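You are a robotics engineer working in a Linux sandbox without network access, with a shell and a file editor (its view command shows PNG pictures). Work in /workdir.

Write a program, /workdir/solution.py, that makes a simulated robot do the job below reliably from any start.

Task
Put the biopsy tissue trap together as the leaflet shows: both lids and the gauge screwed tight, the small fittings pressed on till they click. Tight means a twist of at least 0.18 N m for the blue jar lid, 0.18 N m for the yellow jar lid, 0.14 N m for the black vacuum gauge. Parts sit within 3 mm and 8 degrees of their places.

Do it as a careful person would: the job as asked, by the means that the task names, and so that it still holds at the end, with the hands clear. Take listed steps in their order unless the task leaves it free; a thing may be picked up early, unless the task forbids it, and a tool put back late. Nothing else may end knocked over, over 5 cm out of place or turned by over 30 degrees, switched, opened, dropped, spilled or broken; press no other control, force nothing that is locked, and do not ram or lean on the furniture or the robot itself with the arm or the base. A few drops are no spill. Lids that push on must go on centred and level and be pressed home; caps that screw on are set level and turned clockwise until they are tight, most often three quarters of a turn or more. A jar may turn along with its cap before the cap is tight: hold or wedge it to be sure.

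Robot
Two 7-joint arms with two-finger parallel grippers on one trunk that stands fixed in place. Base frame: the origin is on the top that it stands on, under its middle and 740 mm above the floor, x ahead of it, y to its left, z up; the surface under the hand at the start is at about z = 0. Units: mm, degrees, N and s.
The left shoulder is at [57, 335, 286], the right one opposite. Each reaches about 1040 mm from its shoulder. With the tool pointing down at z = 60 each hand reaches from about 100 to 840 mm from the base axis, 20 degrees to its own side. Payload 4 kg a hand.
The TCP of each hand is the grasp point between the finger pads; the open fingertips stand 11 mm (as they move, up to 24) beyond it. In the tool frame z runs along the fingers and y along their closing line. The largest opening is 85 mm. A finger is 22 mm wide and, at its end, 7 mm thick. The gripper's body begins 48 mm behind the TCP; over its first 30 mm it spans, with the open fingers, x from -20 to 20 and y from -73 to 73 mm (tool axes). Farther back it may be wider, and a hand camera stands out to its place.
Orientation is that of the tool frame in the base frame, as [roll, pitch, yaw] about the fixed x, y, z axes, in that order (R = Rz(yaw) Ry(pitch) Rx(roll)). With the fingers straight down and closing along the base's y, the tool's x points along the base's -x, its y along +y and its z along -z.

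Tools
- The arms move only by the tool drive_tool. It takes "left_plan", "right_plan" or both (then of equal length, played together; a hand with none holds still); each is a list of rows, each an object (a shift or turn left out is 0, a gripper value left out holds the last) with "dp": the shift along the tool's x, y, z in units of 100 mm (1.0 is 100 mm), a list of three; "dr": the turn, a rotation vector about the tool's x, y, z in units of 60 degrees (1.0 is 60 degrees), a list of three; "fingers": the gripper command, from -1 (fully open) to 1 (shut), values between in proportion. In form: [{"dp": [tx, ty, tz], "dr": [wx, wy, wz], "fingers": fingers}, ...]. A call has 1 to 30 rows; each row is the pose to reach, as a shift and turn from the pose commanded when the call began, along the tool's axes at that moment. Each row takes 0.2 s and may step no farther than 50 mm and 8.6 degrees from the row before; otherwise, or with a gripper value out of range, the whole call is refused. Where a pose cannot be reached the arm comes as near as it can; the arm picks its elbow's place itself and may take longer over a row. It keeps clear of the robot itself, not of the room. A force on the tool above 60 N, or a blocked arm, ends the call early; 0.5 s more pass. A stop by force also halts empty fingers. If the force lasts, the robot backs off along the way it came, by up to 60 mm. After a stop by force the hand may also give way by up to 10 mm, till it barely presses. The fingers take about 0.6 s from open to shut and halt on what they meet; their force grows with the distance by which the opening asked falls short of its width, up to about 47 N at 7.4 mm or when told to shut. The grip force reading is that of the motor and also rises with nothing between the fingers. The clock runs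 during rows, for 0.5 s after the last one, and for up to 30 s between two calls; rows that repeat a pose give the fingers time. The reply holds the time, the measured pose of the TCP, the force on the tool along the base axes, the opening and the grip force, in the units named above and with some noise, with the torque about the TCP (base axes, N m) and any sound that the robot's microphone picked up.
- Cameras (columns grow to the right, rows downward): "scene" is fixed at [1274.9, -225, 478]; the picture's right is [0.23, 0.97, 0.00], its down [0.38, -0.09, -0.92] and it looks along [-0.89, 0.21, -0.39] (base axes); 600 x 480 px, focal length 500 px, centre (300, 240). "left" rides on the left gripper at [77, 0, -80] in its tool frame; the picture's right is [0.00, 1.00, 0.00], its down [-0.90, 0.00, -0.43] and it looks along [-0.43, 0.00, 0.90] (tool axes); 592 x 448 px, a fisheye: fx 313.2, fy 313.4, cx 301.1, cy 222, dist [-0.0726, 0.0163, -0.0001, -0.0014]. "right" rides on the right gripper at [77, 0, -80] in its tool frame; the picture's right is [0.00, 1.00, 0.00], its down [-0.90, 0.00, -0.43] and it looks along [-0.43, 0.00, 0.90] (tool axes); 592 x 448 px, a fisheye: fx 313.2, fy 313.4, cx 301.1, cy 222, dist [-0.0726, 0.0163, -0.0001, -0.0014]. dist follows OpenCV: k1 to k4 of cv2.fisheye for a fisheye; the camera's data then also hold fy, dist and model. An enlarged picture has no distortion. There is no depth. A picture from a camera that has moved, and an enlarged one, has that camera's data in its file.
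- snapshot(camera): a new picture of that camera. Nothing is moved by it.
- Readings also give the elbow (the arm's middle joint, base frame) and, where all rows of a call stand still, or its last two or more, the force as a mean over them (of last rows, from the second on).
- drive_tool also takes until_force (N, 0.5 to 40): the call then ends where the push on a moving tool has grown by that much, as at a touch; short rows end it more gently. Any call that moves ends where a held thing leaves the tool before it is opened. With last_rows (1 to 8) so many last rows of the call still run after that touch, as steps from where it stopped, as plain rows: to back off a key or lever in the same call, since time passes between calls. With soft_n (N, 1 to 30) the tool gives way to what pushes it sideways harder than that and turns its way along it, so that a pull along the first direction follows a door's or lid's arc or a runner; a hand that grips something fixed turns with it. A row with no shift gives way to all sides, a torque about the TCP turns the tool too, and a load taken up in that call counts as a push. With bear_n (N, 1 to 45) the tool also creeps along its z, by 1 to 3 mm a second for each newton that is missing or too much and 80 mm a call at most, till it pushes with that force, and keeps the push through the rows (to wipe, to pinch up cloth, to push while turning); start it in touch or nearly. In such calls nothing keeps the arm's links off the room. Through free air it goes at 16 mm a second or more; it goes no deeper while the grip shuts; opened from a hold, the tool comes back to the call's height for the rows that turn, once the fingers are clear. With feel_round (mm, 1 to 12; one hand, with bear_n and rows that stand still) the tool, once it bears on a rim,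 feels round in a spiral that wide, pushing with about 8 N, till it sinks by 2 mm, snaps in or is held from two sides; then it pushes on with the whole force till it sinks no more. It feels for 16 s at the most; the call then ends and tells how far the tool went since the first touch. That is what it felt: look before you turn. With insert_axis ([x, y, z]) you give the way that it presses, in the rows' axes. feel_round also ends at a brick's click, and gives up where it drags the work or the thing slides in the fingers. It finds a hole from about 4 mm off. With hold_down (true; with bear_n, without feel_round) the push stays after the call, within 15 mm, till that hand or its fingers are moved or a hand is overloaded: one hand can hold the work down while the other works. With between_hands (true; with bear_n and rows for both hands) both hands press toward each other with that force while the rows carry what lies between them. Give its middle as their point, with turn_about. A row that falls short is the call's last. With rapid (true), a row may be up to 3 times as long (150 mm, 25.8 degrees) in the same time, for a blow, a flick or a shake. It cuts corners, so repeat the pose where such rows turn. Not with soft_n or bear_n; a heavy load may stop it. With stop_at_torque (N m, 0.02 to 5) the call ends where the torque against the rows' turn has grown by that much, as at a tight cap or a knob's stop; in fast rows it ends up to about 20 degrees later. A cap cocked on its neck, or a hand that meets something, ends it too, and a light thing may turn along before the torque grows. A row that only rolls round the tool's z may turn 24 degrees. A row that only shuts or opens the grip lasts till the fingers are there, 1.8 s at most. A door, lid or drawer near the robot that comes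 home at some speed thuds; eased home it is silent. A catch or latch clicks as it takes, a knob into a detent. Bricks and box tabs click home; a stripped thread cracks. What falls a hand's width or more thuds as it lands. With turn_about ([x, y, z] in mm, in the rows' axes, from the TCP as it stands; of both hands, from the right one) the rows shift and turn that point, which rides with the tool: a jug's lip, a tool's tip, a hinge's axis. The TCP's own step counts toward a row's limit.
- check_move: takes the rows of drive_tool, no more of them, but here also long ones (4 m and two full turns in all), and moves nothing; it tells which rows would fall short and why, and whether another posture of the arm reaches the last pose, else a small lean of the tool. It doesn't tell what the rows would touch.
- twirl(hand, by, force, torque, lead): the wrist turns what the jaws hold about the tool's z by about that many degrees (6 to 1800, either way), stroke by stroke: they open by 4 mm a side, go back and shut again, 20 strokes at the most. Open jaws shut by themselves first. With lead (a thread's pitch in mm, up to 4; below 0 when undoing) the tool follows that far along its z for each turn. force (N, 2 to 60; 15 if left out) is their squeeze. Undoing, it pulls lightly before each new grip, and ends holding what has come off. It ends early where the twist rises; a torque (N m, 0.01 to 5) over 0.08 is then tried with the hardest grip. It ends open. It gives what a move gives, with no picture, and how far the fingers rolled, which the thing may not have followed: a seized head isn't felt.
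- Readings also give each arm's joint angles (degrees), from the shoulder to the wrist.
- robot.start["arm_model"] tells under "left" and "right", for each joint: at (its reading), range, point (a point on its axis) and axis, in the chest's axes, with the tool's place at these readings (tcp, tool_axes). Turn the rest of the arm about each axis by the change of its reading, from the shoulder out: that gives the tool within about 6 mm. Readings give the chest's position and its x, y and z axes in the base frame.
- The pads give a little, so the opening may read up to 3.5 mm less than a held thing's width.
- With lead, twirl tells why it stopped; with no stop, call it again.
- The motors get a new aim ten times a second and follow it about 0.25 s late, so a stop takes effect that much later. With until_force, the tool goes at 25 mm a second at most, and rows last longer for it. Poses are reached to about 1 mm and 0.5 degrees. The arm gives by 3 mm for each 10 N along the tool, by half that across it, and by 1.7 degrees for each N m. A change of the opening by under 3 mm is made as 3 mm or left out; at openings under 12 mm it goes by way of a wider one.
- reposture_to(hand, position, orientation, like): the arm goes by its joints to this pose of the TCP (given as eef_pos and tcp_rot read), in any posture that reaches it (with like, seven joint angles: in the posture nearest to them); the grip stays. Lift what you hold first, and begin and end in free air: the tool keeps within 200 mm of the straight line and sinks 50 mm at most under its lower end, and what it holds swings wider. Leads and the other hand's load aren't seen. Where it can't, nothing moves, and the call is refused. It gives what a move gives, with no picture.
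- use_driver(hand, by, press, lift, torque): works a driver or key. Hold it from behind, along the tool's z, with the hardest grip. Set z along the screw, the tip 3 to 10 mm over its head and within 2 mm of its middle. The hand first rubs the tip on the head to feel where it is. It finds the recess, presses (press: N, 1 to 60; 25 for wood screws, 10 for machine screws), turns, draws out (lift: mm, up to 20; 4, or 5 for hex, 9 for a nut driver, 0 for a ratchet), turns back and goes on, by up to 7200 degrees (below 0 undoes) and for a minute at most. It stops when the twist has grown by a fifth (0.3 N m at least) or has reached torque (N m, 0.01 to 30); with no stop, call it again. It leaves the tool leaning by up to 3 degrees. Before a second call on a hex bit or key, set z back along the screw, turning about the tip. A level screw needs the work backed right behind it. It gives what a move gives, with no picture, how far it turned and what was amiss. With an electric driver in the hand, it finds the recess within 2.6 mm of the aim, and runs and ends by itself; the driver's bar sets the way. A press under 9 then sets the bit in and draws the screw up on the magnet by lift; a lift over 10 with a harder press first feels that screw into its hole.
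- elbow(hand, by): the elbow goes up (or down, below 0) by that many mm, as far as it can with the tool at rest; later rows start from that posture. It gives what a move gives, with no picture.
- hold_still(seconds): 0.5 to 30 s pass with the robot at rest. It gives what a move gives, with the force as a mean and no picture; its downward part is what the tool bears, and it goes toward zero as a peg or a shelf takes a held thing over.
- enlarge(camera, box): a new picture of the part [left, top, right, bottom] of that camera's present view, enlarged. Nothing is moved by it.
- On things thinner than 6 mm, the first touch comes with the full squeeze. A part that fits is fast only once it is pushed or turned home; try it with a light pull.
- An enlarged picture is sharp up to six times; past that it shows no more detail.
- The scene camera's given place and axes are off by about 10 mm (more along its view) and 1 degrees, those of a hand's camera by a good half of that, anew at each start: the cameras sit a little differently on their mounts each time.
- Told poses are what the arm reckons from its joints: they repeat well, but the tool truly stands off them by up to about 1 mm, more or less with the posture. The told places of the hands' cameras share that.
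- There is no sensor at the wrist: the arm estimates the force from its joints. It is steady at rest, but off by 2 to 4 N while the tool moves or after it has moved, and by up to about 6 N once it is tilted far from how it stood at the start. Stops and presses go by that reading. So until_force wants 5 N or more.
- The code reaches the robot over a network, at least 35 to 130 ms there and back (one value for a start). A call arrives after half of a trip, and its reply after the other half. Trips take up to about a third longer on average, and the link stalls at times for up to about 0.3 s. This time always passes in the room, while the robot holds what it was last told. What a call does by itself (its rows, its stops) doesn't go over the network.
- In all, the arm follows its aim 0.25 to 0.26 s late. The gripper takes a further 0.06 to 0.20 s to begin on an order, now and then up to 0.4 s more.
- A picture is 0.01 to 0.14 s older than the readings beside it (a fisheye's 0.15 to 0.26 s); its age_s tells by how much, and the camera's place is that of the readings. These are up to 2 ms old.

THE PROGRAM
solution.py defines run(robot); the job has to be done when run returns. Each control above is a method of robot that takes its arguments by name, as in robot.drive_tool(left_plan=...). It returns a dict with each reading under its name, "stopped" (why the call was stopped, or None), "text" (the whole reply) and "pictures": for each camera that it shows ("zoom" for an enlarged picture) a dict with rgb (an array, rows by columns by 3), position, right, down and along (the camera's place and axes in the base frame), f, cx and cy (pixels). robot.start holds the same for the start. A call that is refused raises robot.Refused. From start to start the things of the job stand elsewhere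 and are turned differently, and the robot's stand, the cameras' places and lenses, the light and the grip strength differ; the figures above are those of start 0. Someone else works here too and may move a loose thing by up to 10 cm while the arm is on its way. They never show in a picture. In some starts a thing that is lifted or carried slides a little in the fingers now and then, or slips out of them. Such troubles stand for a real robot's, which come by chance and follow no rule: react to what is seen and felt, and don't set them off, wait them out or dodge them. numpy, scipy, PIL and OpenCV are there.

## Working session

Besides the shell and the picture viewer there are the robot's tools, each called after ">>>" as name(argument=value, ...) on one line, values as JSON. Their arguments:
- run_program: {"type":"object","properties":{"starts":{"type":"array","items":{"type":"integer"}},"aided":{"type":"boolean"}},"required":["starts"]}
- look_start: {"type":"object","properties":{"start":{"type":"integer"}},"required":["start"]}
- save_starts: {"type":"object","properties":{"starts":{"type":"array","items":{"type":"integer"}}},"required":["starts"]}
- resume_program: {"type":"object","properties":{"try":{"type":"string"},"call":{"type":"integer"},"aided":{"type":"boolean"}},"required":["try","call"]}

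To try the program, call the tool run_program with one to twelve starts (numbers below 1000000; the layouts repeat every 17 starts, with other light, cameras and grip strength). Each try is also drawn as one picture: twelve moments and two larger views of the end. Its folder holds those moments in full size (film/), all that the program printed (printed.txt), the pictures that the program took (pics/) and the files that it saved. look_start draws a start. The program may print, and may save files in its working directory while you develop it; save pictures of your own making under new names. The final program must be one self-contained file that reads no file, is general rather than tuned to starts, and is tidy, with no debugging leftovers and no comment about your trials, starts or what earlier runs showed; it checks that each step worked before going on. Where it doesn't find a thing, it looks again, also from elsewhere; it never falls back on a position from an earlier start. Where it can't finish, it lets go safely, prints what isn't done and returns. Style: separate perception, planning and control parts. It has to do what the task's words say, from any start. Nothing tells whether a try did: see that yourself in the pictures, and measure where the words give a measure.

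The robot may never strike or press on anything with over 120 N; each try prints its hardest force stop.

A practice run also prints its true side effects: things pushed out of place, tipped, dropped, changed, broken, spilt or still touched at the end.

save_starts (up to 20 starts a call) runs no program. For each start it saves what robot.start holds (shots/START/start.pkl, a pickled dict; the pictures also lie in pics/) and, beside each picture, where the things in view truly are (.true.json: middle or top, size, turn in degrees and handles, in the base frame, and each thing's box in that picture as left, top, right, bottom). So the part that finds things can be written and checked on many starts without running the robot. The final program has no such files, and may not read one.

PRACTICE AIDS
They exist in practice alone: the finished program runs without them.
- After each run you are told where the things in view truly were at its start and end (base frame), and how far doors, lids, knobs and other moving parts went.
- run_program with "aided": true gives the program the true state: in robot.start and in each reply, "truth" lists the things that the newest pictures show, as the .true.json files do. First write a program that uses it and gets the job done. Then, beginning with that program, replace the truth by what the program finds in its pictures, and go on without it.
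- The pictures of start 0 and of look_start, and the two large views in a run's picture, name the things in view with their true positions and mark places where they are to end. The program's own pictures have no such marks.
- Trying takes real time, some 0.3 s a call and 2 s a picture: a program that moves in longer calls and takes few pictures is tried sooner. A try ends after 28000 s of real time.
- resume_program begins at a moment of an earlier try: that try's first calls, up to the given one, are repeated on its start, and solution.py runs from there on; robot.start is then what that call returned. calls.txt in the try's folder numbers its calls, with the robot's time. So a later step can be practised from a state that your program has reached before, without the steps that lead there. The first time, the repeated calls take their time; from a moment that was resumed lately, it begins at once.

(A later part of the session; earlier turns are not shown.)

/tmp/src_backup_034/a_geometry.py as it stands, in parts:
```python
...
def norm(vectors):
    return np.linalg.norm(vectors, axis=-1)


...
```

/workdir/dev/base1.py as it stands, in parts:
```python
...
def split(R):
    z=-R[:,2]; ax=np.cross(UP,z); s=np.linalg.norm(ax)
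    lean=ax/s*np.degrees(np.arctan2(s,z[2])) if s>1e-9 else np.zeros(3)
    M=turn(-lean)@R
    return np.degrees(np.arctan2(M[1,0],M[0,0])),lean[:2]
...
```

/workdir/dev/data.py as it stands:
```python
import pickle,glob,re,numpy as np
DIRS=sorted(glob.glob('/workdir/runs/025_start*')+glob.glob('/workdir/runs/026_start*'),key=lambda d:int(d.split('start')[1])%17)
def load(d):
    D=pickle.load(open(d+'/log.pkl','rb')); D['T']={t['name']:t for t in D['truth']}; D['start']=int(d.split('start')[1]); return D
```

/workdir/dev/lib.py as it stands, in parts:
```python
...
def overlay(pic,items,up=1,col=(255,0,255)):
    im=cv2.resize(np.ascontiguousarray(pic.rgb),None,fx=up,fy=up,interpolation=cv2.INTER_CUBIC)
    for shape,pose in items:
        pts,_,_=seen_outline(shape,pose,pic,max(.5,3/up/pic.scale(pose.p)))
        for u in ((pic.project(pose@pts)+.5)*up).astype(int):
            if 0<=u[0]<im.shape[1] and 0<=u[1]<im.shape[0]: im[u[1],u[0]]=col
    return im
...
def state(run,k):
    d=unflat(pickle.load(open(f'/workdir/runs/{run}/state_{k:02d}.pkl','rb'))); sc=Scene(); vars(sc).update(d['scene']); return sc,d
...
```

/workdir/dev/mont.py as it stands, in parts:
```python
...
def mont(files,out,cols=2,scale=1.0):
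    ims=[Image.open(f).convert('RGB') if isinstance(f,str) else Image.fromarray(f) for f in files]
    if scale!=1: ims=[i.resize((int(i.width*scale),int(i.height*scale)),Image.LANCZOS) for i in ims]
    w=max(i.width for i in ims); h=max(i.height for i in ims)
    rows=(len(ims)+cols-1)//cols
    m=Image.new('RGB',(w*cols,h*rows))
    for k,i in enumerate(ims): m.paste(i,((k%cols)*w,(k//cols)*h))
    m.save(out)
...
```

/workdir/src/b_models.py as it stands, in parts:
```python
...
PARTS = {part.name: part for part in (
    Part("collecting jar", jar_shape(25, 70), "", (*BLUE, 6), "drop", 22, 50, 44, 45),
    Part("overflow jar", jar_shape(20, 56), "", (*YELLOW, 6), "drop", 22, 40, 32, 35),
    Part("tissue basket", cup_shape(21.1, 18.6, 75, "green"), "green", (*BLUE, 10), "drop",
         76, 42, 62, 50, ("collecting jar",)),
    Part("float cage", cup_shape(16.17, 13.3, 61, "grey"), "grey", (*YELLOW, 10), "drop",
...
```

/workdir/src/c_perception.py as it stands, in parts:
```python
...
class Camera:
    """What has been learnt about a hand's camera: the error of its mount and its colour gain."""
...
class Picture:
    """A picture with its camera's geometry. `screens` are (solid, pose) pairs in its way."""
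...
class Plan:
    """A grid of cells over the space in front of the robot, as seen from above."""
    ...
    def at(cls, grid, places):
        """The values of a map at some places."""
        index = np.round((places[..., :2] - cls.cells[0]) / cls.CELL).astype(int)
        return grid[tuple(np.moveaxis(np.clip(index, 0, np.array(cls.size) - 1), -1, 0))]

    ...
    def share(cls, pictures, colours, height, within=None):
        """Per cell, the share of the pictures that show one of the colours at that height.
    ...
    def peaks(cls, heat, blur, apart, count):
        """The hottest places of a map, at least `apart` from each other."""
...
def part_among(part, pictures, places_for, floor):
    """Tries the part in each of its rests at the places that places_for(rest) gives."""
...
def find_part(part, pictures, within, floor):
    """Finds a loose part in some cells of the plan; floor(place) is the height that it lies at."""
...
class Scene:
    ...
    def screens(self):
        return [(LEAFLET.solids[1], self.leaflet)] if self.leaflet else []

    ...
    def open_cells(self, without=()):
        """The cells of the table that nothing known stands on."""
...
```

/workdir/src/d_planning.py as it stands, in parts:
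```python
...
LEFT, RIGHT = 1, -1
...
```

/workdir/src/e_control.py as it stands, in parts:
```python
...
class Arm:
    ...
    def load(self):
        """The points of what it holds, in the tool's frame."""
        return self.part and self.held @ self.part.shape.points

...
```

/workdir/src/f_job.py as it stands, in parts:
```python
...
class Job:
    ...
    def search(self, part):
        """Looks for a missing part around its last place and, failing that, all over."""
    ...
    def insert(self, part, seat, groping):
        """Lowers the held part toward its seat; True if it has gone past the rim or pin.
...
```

View /workdir/runs/035_start51/film.png

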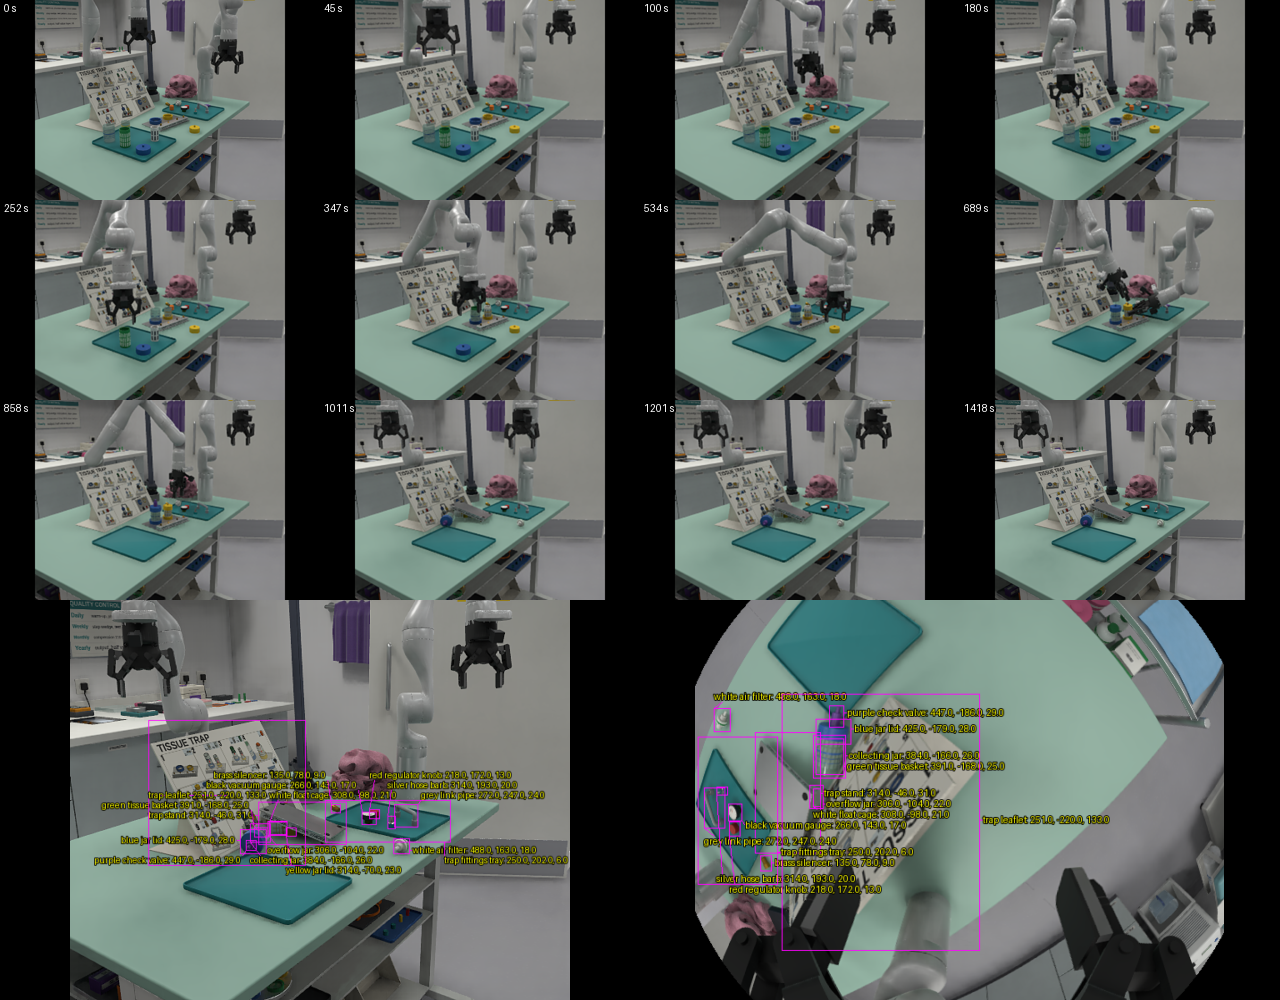

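```bash
cd /workdir && grep -E "take silencer|check_part silencer|read_part silencer|held silencer|TROUBLE" runs/035_start53/log.txt runs/035_start56/log.txt | cut -c1-200; ls runs/035_start53/o07[2-7]*look* runs/035_start56/o07[4-6]*look*; for s in 52 55; do echo == $s; awk '/hold /{n++} n==2' runs/035_start$s/log.txt | sed -n '1,/REL/p' | grep -E "torque|REL|hold" | cut -c1-200; grep REL runs/035_start$s/log.txt; done; awk -F'[][ ]' '$2>=476 && $2<=486' runs/035_start57/log.txt | cut -c1-200
```

```text
runs/035_start53/log.txt:[81 137] read_part silencer None [598. 225.  13.] err [-0.2  0.5 -0.1] tilt 90.0/96
runs/035_start53/log.txt:[716 1250] check_part silencer True 0.50 moved [-14.3  13.6  -9. ] err [-3.3  4.5  5. ] tilt 0.0/96
runs/035_start53/log.txt:[717 1250] take silencer left yaw 0 lean 0 op 38 None
runs/035_start53/log.txt:[720 1257] check_part silencer False -0.01 moved [0. 0. 0.] err [-3.3  4.5  5. ] tilt 0.0/96
runs/035_start53/log.txt:[720 1257] TROUBLE the silencer is not in its place
runs/035_start53/log.txt:[730 1269] read_part silencer [583.7 238.5   4. ] [597.5 224.6  14.1] err [ 0.8  0.5 -0.4] tilt 96.1/96
runs/035_start53/log.txt:[732 1274] check_part silencer True 0.67 moved [ 0.5 -0.3  0. ] err [ 1.2  0.1 -0.4] tilt 96.1/96
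runs/035_start53/log.txt:[733 1274] take silencer left yaw -45 lean 0 op 38 then 96
runs/035_start53/log.txt:[735 1278] check_part silencer True 0.53 moved [-0.5  0.6  0.1] err [ 0.8  0.7 -0.3] tilt 96.1/96
runs/035_start53/log.txt:[743 1289] held silencer 0.39 foot [11.6  0.4 15.7] moved [ 1.   0.3 -0.3] rot [-0.  -0.5 -0. ] err [-0.1  0.6  0.7] tilt 95.3/96
runs/035_start53/log.txt:[752 1306] check_part silencer True 0.61 moved [  4.7  20.3 -10.1] err [1.1 7.8 5. ] tilt 0.0/96
runs/035_start53/log.txt:[753 1306] take silencer left yaw 0 lean 0 op 38 None
runs/035_start53/log.txt:[756 1312] check_part silencer False 0.20 moved [0. 0. 0.] err [1.1 7.8 5. ] tilt 0.0/96
runs/035_start53/log.txt:[756 1312] TROUBLE the silencer is not in its place
runs/035_start53/log.txt:[766 1324] read_part silencer [561.1 218.8   4. ] [556.3 198.8  14.1] err [-0.2  1.2 -0.4] tilt 96.1/96
runs/035_start53/log.txt:[770 1334] check_part silencer True 0.57 moved [  4.8  19.9 -10.1] err [1.2 7.7 5. ] tilt 0.0/96
runs/035_start53/log.txt:[771 1334] take silencer left yaw 0 lean 0 op 38 None
runs/035_start53/log.txt:[774 1340] check_part silencer False 0.19 moved [0. 0. 0.] err [1.2 7.7 5. ] tilt 0.0/96
runs/035_start53/log.txt:[774 1340] TROUBLE the silencer is not in its place
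runs/035_start53/log.txt:[784 1352] read_part silencer [561.2 218.7   4. ] [556.5 198.7  14.1] err [ 0.   1.2 -0.4] tilt 96.1/96
runs/035_start53/log.txt:[788 1362] check_part silencer True 0.55 moved [0. 0. 0.] err [-0.1  1.3 -0.4] tilt 96.1/96
runs/035_start53/log.txt:[789 1362] take silencer left yaw 76 lean 38 op 38 then 0
runs/035_start53/log.txt:[791 1367] check_part silencer True 0.62 moved [0.2 0.  0. ] err [ 0.   1.3 -0.4] tilt 96.1/96
runs/035_start53/log.txt:[801 1385] held silencer 0.79 foot [-9.6 -0.  29.1] moved [ 0.5 -0.  -0.3] rot [ 0.2 -0.   0. ] err [0.6 0.5 0.4] tilt 0.2/1
runs/035_start53/log.txt:[809 1401] check_part silencer True 0.91 moved [0.2 0.1 0. ] err [0.2 1.1 0. ] tilt 0.0/0
runs/035_start53/log.txt:[810 1401] take silencer left yaw 0 lean 0 op 38 None
runs/035_start53/log.txt:[812 1404] check_part silencer True 0.55 moved [-0.3  0.1  0. ] err [-0.1  1.2  0. ] tilt 0.0/0
runs/035_start53/log.txt:[821 1416] held silencer 0.66 foot [-0.1 -0.2 26.5] moved [-0.2 -0.2 -0.6] rot [-0.1  0.1  0. ] err [0.4 0.3 0.7] tilt 0.2/0
runs/035_start56/log.txt:[81 137] read_part silencer None [216.3 268.1  12.9] err [ 0.4 -0.4 -0.1] tilt 90.0/96
runs/035_start56/log.txt:[741 1230] check_part silencer True 0.58 moved [ -7.2 -18.6  -8.9] err [-1.9 -6.5  5. ] tilt 0.0/96
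runs/035_start56/log.txt:[745 1237] take silencer right yaw 130 lean 0 op 38 None
runs/035_start56/log.txt:[750 1248] check_part silencer False 0.01 moved [0. 0. 0.] err [-1.9 -6.5  5. ] tilt 0.0/96
runs/035_start56/log.txt:[750 1248] TROUBLE the silencer is not in its place
runs/035_start56/log.txt:[760 1258] read_part silencer [209.1 249.5   4. ] [215.  269.3  14.1] err [-0.4  0.1 -0.4] tilt 96.1/96
runs/035_start56/log.txt:[763 1264] check_part silencer True 0.71 moved [-0.3 -0.2  0. ] err [-1.1  0.1 -0.4] tilt 96.1/96
runs/035_start56/log.txt:[764 1264] take silencer right yaw 70 lean 14 op 38 then 96
runs/035_start56/log.txt:[766 1268] check_part silencer True 0.51 moved [ 0.2 -0.7  0. ] err [-0.9 -0.6 -0.4] tilt 96.1/96
runs/035_start56/log.txt:[774 1279] held silencer 0.38 foot [10.7 -0.3 20.3] moved [-0.3  0.  -0.2] rot [-0.1 -0.4 -0. ] err [ 0.1 -0.1  0.9] tilt 95.7/96
runs/035_start56/log.txt:[782 1295] check_part silencer True 0.52 moved [2.2 1.6 0. ] err [ 0.1  0.5 -0.4] tilt 96.1/96
runs/035_start56/log.txt:[783 1295] take silencer right yaw -71 lean 38 op 38 then 0
runs/035_start56/log.txt:[786 1301] check_part silencer True 0.62 moved [-0.2  0.3  0.1] err [-0.2  0.9 -0.3] tilt 96.1/96
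runs/035_start56/log.txt:[797 1321] held silencer 0.84 foot [-10.2  -0.   28.3] moved [ 0.  -0.1 -0.9] rot [ 0.1 -0.2  0. ] err [-0.1 -0.5 -0.6] tilt 0.4/1
runs/035_start56/log.txt:[805 1336] check_part silencer True 0.87 moved [0.4 1.1 0. ] err [0.4 0.1 0. ] tilt 0.0/0
runs/035_start56/log.txt:[806 1336] take silencer right yaw 0 lean 0 op 38 None
runs/035_start56/log.txt:[808 1339] check_part silencer True 0.53 moved [-0.6  0.2  0. ] err [-0.2  0.4  0. ] tilt 0.0/0
runs/035_start56/log.txt:[816 1349] held silencer 0.68 foot [-0.3 -0.1 27.1] moved [-0.4 -0.1 -0.2] rot [-0.   0.2  0. ] err [-0.8  0.  -0.3] tilt 0.1/0
runs/035_start53/o0720_look_silencer.jpg
runs/035_start53/o0732_look_silencer.jpg
runs/035_start53/o0735_look_silencer.jpg
runs/035_start53/o0752_look_silencer.jpg
runs/035_start53/o0756_look_silencer.jpg
runs/035_start53/o0770_look_silencer.jpg
runs/035_start53/o0774_look_silencer.jpg
runs/035_start56/o0741_look_silencer.jpg
runs/035_start56/o0750_look_silencer.jpg
runs/035_start56/o0763_look_silencer.jpg
runs/035_start56/o0766_look_silencer.jpg
== 52
[374 676] hold 1 yaw -95 [372.4  46.2  42.8]
[381 690]     r 15 {'stop_at_torque': 0.4} [370.6  20.6  80.9] F [-0.5  1.6  2.2] Mz 0.15 op 46.0 J [-14 120 -66  22 -54] E 625 stopped in row 4 (right hand): the torque grew by the amount asked; the 
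[385 696]     r 15 {'stop_at_torque': 0.4} [371.5  21.   80.4] F [0.4 3.6 2.5] Mz -0.07 op 46.0 J [-13 119 -62  25 -56] E 622 stopped in row 3 (right hand): the torque grew by the amount asked; the co
[392 706] REL yellow lid end rel -69 left 7 jar -161 lid z [54.0, 85.0] tilt 0
[239 389] REL blue lid start rel 178 left -180 jar 80 lid z [74.0, 105.0] tilt 0
[257 433] REL blue lid down rel 14 left 16 jar 63 lid z [68.0, 99.0] tilt 0
[294 506] REL blue lid end rel -1 left 1 jar 60 lid z [68.0, 99.0] tilt 0
[337 588] REL yellow lid start rel 104 left -180 jar -143 lid z [60.0, 91.0] tilt 0
[357 636] REL yellow lid down rel -59 left 17 jar -160 lid z [54.0, 85.0] tilt 0
[392 706] REL yellow lid end rel -69 left 7 jar -161 lid z [54.0, 85.0] tilt 0
== 55
[369 697] hold 1 yaw -75 [498.6 112.3  42.8]
[376 712]     r 15 {'stop_at_torque': 0.4} [506.3  87.8  81. ] F [-1.8  0.9 -2.2] Mz 0.0 op 46.1 J [ 11  78 -49  59 -65] E 543 head pan, tilt: [-6.9, 63.0] stopped in row 5 (right hand): the torque gr
[380 718]     r 15 {'stop_at_torque': 0.4} [506.3  88.   80.6] F [-1.4  2.2 -0.4] Mz 0.15 op 46.4 J [ 11  76 -48  61 -64] E 538 head pan, tilt: [-6.9, 63.0] stopped in row 4 (right hand): the torque g
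[387 729] REL yellow lid end rel -4 left 8 jar 176 lid z [54.0, 85.0] tilt 0
[243 409] REL blue lid start rel 112 left -180 jar 86 lid z [74.0, 105.0] tilt 0
[261 455] REL blue lid down rel -54 left 14 jar 71 lid z [68.0, 99.0] tilt 0
[298 530] REL blue lid end rel -69 left -1 jar 69 lid z [68.0, 99.0] tilt 0
[333 609] REL yellow lid start rel 168 left -180 jar -166 lid z [60.0, 91.0] tilt 0
[354 663] REL yellow lid down rel 8 left 20 jar 175 lid z [54.0, 85.0] tilt 0
[387 729] REL yellow lid end rel -4 left 8 jar 176 lid z [54.0, 85.0] tilt 0
[476 865]     r 10 {'until_force': 10} [325.1  17.2  30.8] F [-2.7 -1.6  1.4] Mz -0.01 op 56.2 J [  4  99 -40  56 -33] E 560 head pan, tilt: [5.4, 60.6]
[477 866]     r 2  [325.1  17.9  32.2] F [-2.4 -1.7  1.3] Mz -0.15 op 56.2 J [  5  99 -39  56 -33] E 561 head pan, tilt: [5.4, 60.6]
[477 866] centre 1 [0.1, 0.4, 0.62] rot [-0.1  0.2  0.1]
[478 868]     r 2  [325.2  17.9  32.2] F [-2.5 -1.8  1.4] Mz -0.15 op 35.1 J [  5  99 -40  56 -33] E 560 head pan, tilt: [5.4, 60.6]
[479 869]     r 4  [325.1  17.6  57.1] F [-2.5 -0.1 -1.3] Mz -0.31 op 35.1 J [  5  99 -38  58 -35] E 575 head pan, tilt: [5.4, 60.6]
[480 873]     r 13  [416.   15.  132.3] F [-3.  -1.1  0.4] Mz -0.36 op 35.1 J [ -4  88 -35  66   4] E 589 head pan, tilt: [5.4, 60.6]
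[481 875]     r 11  [510.1  -8.7 179.5] F [-3.6 -2.1  1.6] Mz -0.34 op 35.1 J [-15  74 -33  73  44] E 564 head pan, tilt: [5.4, 60.6]
[482 878]     r 11  [606.3 -52.   73.7] F [-2.  -2.3  1.6] Mz -0.24 op 35.1 J [-25  58 -27  73  92] E 429 head pan, tilt: [5.4, 60.6]
[483 881]     r 9  [660.  -89.2  62.6] F [-3.4 -2.2  0. ] Mz -0.53 op 35.1 J [-31  41 -24  82 115] E 358 head pan, tilt: [5.4, 60.6]
[484 881] held air filter 0.85 foot [-16.8  -0.2  26.3] moved [-0.2 -0.2 -0.7] rot [ 0.  -0.1  0. ] err [ 0.5 -1.6  0.9] tilt 0.3/0
[485 882]     r 4  [662.  -89.   40.5] F [-3.6 -3.  -0.7] Mz -0.37 op 35.1 J [-31  40 -24  81 116] E 340 the right upper arm leant on something, up to 17 N head pan, tilt: [5.4, 60.6]
[486 884]     r 5 {'until_force': 6} [661.9 -89.1  33.5] F [-4.6 -3.4 -0.2] Mz -0.49 op 35.1 J [-31  39 -23  81 116] E 337 the right upper arm leant on something, up to 30 N head pan, tilt: [5.4, 60.6
```

```bash
cd /workdir && cat dev/mont.py; ls runs/035_start51/pics | awk -F_ '$1>=494 && $1<=512' | grep png; ls runs/035_start51/pics | tail -5;  ls runs/035_start51/o05*
```

```text
import sys,numpy as np
from PIL import Image
def mont(files,out,cols=2,scale=1.0):
    ims=[Image.open(f).convert('RGB') if isinstance(f,str) else Image.fromarray(f) for f in files]
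    if scale!=1: ims=[i.resize((int(i.width*scale),int(i.height*scale)),Image.LANCZOS) for i in ims]
    w=max(i.width for i in ims); h=max(i.height for i in ims)
    rows=(len(ims)+cols-1)//cols
    m=Image.new('RGB',(w*cols,h*rows))
    for k,i in enumerate(ims): m.paste(i,((k%cols)*w,(k//cols)*h))
    m.save(out)
if __name__=='__main__':
    mont(sys.argv[4:],sys.argv[1],int(sys.argv[2]),float(sys.argv[3]))
496_zoom.png
497_right.png
508_zoom.png
509_right.png
868_zoom.png
869_zoom.json
869_zoom.png
870_right.json
870_right.png
runs/035_start51/o0509_look_air_filter.jpg
runs/035_start51/o0512_look_air_filter.jpg
runs/035_start51/o0520_look_air_filter.jpg
runs/035_start51/o0523_look_air_filter.jpg
runs/035_start51/o0532_held_air_filter.jpg
```

```bash
cd /workdir && for s in 51 52 53 54 55 56 57 58; do echo -n "$s: "; python3 - <<EOF
import re
on=False; out=[]
for l in open('runs/035_start$s/log.txt'):
    if ' hold ' in l: on=True; out.append('|')
    if 'REL' in l and 'down' in l: out.append('['+re.search(r'left (-?\d+)',l)[1]+']')
    if on and 'stop_at_torque' in l:
        m=re.search(r'stopped in row (\d+)',l); out.append(m[1] if m else 'free')
    if 'REL' in l and ' end ' in l: on=False; out.append('->'+re.search(r'left (-?\d+)',l)[1])
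    if 'stroke vacuum' in l: out.append('g'+l.split(':')[1].strip().replace(' True','!').replace(' False',''))
print(*out)
EOF
done; python3 dev/mont.py /tmp/m.png 4 0.6 runs/035_start53/o07{20,32,52,56,70}_look_silencer.jpg runs/035_start56/o07{41,50,63}_look_silencer.jpg
```

```text
51: [15] | 10 3 3 ->0 [19] | 15 3 3 ->0
52: [16] | 10 3 3 ->1 [17] | 4 3 ->7 g100 g100 g100 g100 g100 g100 g100 g100 g100 g100 g31 g51! g3! g3!
53: [18] | 7 6 ->0 [22] | 9 4 3 ->0 g95 g95 g95 g95 g95 g95 g95 g95 g95 g95 g81 g50! g8! g9!
54: [11] | 8 3 ->0 [17] | 11 3 3 ->0 g85 g85 g85 g85 g85 g85 g85 g85 g26! g85 g85 g85 g69 g57! g1! g3!
55: [14] | 8 3 3 ->-1 [20] | 5 4 ->8 g80 g80 g80 g80 g80 g80 g80 g80 g80 g80 g80 g80 g71 g38! g8! g10!
56: [17] | 10 3 3 ->1 [20] | 8 5 3 ->0 g105 g105 g105 g105 g105 g105 g104 g105 g105 g86 g49! g1! g2!
57: [15] | 10 3 3 ->0 [20] | 13 3 3 ->0 g105 g105 g105 g105 g105 g105 g105 g105 g105 g86 g52! g3! g2!
58: [14] | 6 4 ->0 [17] | 12 3 7 ->-1
```

View /tmp/m.png

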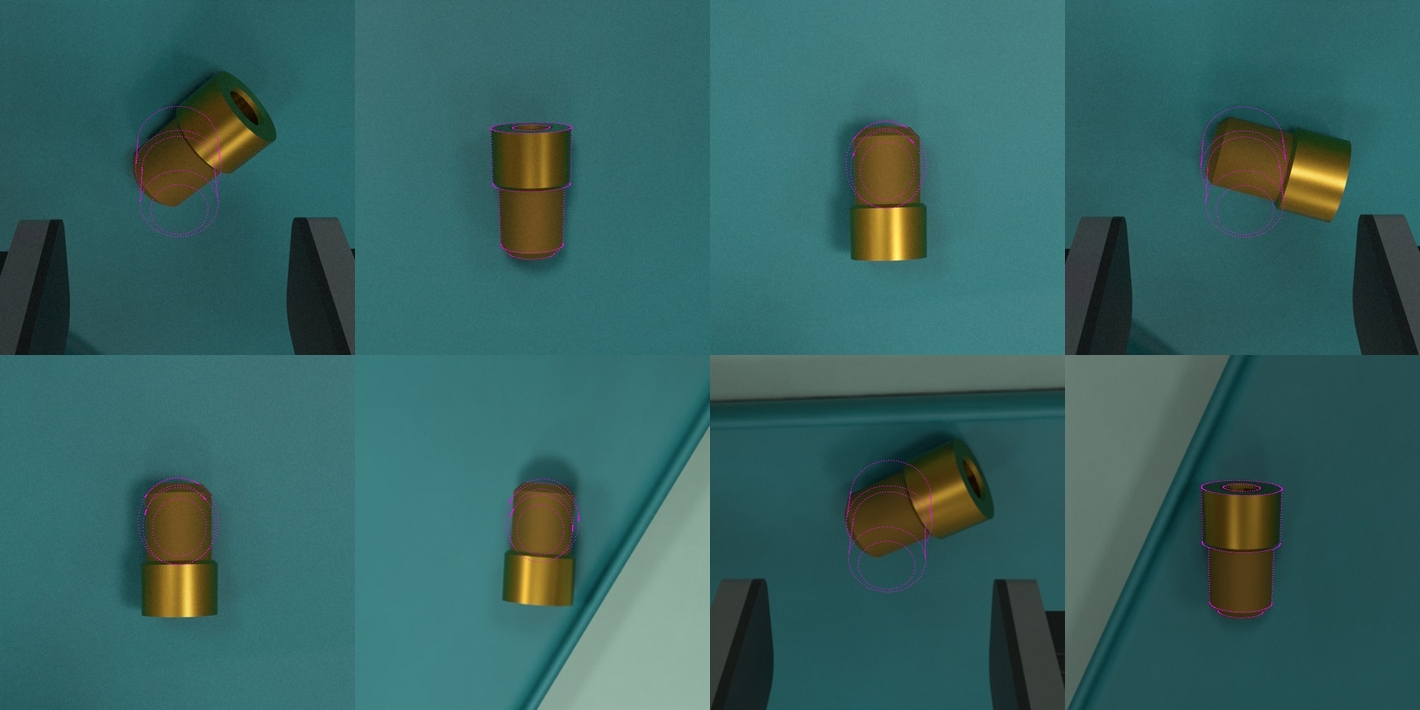

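```bash
cd /workdir && ls runs/035_start51/pics | wc -l; ls runs/035_start51/pics | sort -n | grep -v json | tr '\n' ' ' | cut -c1-1800; echo; sed -n 490,510p runs/035_start51/calls.txt | cut -c1-120; ls runs/035_start51/pics | grep true | head -3
```

```text
676
000_left.png 000_right.png 000_scene.png 008_zoom.png 009_zoom.png 010_left.png 013_zoom.png 014_zoom.png 015_left.png 017_zoom.png 018_zoom.png 019_left.png 022_zoom.png 023_zoom.png 024_left.png 026_zoom.png 027_zoom.png 028_left.png 032_zoom.png 033_zoom.png 034_right.png 037_zoom.png 038_zoom.png 039_right.png 041_zoom.png 042_zoom.png 043_right.png 046_zoom.png 047_zoom.png 048_right.png 050_zoom.png 051_zoom.png 052_right.png 059_zoom.png 063_zoom.png 067_zoom.png 070_zoom.png 074_zoom.png 083_zoom.png 087_zoom.png 090_zoom.png 094_zoom.png 097_zoom.png 105_zoom.png 106_right.png 108_zoom.png 117_zoom.png 118_right.png 128_zoom.png 129_right.png 132_zoom.png 133_right.png 135_zoom.png 146_zoom.png 147_right.png 155_zoom.png 156_right.png 160_zoom.png 161_right.png 164_zoom.png 172_zoom.png 173_right.png 181_zoom.png 182_right.png 186_zoom.png 187_right.png 189_zoom.png 197_zoom.png 198_right.png 205_zoom.png 206_right.png 210_zoom.png 211_right.png 213_zoom.png 220_zoom.png 221_right.png 235_zoom.png 236_right.png 240_zoom.png 241_right.png 244_zoom.png 253_zoom.png 254_right.png 262_zoom.png 263_right.png 264_scene.png 283_scene.png 286_zoom.png 287_right.png 324_scene.png 330_zoom.png 331_right.png 333_zoom.png 334_right.png 337_zoom.png 346_zoom.png 347_right.png 366_zoom.png 367_right.png 368_scene.png 388_scene.png 391_zoom.png 392_right.png 427_scene.png 433_zoom.png 434_left.png 442_zoom.png 443_right.png 445_zoom.png 454_zoom.png 460_zoom.png 461_right.png 463_zoom.png 475_zoom.png 484_zoom.png 485_right.png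 487_zoom.png 496_zoom.png 497_right.png 508_zoom.png 509_right.png 519_zoom.png 520_right.png 522_zoom.png 530_zoom.png 537_zoom.png 542_zoom.png 543_zoom.png 544_right.png 547_zoom.png 548_zoom.png 549_right.png 553_zoom.png 554_right.png 556_zoom.png

490 873.1 s drive_tool
491 874.5 s drive_tool
492 878.0 s drive_tool
493 880.8 s drive_tool
494 880.9 s enlarge
495 883.3 s drive_tool
496 886.1 s drive_tool
497 888.9 s drive_tool
498 891.6 s drive_tool
499 891.7 s enlarge
500 891.8 s enlarge
501 891.8 s snapshot
502 895.0 s drive_tool
503 897.8 s drive_tool
504 897.8 s enlarge
505 897.9 s enlarge
506 898.0 s snapshot
507 912.2 s drive_tool
508 914.5 s drive_tool
509 914.6 s enlarge
510 915.7 s snapshot
```

```bash
cd /workdir && cat > /tmp/r1.py <<'EOF'
import sys; sys.path.insert(0,'/workdir/dev')
from lib import *
run='035_start51'; sc,d=state(run,8); part=PARTS['air filter']; del sc.loose[part.name]
cam=Camera(); vars(cam).update(d['cams'][RIGHT])
def rd(n):
    f=glob.glob(f'/workdir/runs/{run}/pics/{n}_*.json')[0]; q=json.load(open(f)); q['rgb']=cv2.imread(f[:-4]+'png')[...,::-1].copy(); return Picture(q,cam,sc.screens())
P=[rd(n) for n in (542,543,547,548)]
near=np.array([447.4,156.6,18]); within=sc.open_cells([part.name,'stand'])&(norm(Plan.cells-near[:2])<230).reshape(Plan.size)
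print('within true',Plan.at(within,np.array([[488,163.]])))
for rest in part.rests:
    heat=Plan.share(P,[part.colour],(rest@part.core)[2]+2,within); pk=Plan.peaks(heat,min(.35*part.shape.radius,12),16,20)
    print(f'{rest.tilt:.0f}',np.array(pk).tolist())
s,pose=find_part(part,P,within,sc.floor); print(s,pose.p,pose.tilt)
s2,pose2=part_among(part,P,lambda _:[np.array([488,163.,0])],sc.floor); print(s2,pose2.p,pose2.tilt)
mont([overlay(p,[(part.shape,pose),(part.shape,pose2)]) for p in P],'/tmp/m.png',2,1)
EOF
python3 /tmp/r1.py
```

```text
within true [ True]
0 [[444.0, 36.0], [428.0, 32.0], [472.0, -8.0], [448.0, 20.0], [388.0, 88.0], [472.0, -24.0], [420.0, 84.0], [460.0, 36.0], [448.0, 52.0], [412.0, 28.0], [480.0, 8.0], [404.0, 84.0], [428.0, 48.0], [372.0, 88.0], [488.0, -8.0], [456.0, 4.0], [464.0, -40.0], [464.0, 20.0], [420.0, 100.0], [392.0, 104.0]]
61 [[440.0, 32.0], [424.0, 28.0], [472.0, -12.0], [456.0, 36.0], [468.0, -28.0], [384.0, 88.0], [420.0, 84.0], [408.0, 24.0], [488.0, -4.0], [448.0, 16.0], [440.0, 48.0], [400.0, 84.0], [368.0, 84.0], [424.0, 44.0], [472.0, 4.0], [464.0, -44.0], [456.0, 0.0], [420.0, 100.0], [352.0, 76.0], [456.0, 52.0]]
90 [[440.0, 32.0], [424.0, 28.0], [472.0, -12.0], [468.0, -28.0], [456.0, 32.0], [384.0, 88.0], [444.0, 16.0], [420.0, 84.0], [448.0, 48.0], [480.0, 4.0], [408.0, 24.0], [400.0, 84.0], [456.0, 0.0], [368.0, 84.0], [424.0, 44.0], [488.0, -12.0], [460.0, -44.0], [460.0, 16.0], [352.0, 76.0], [420.0, 100.0]]
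122 [[440.0, 28.0], [472.0, -8.0], [424.0, 28.0], [456.0, 32.0], [468.0, -24.0], [384.0, 88.0], [448.0, 12.0], [420.0, 84.0], [440.0, 44.0], [472.0, 8.0], [464.0, -40.0], [456.0, -4.0], [488.0, -8.0], [408.0, 24.0], [400.0, 84.0], [368.0, 84.0], [424.0, 44.0], [456.0, 48.0], [472.0, 24.0], [432.0, 12.0]]
0.26722330133393185 [408.95 112.1    6.  ] 0.0002283010525791277
0.6039137240163589 [472.33 181.37  17.96] 89.99807342236439
```

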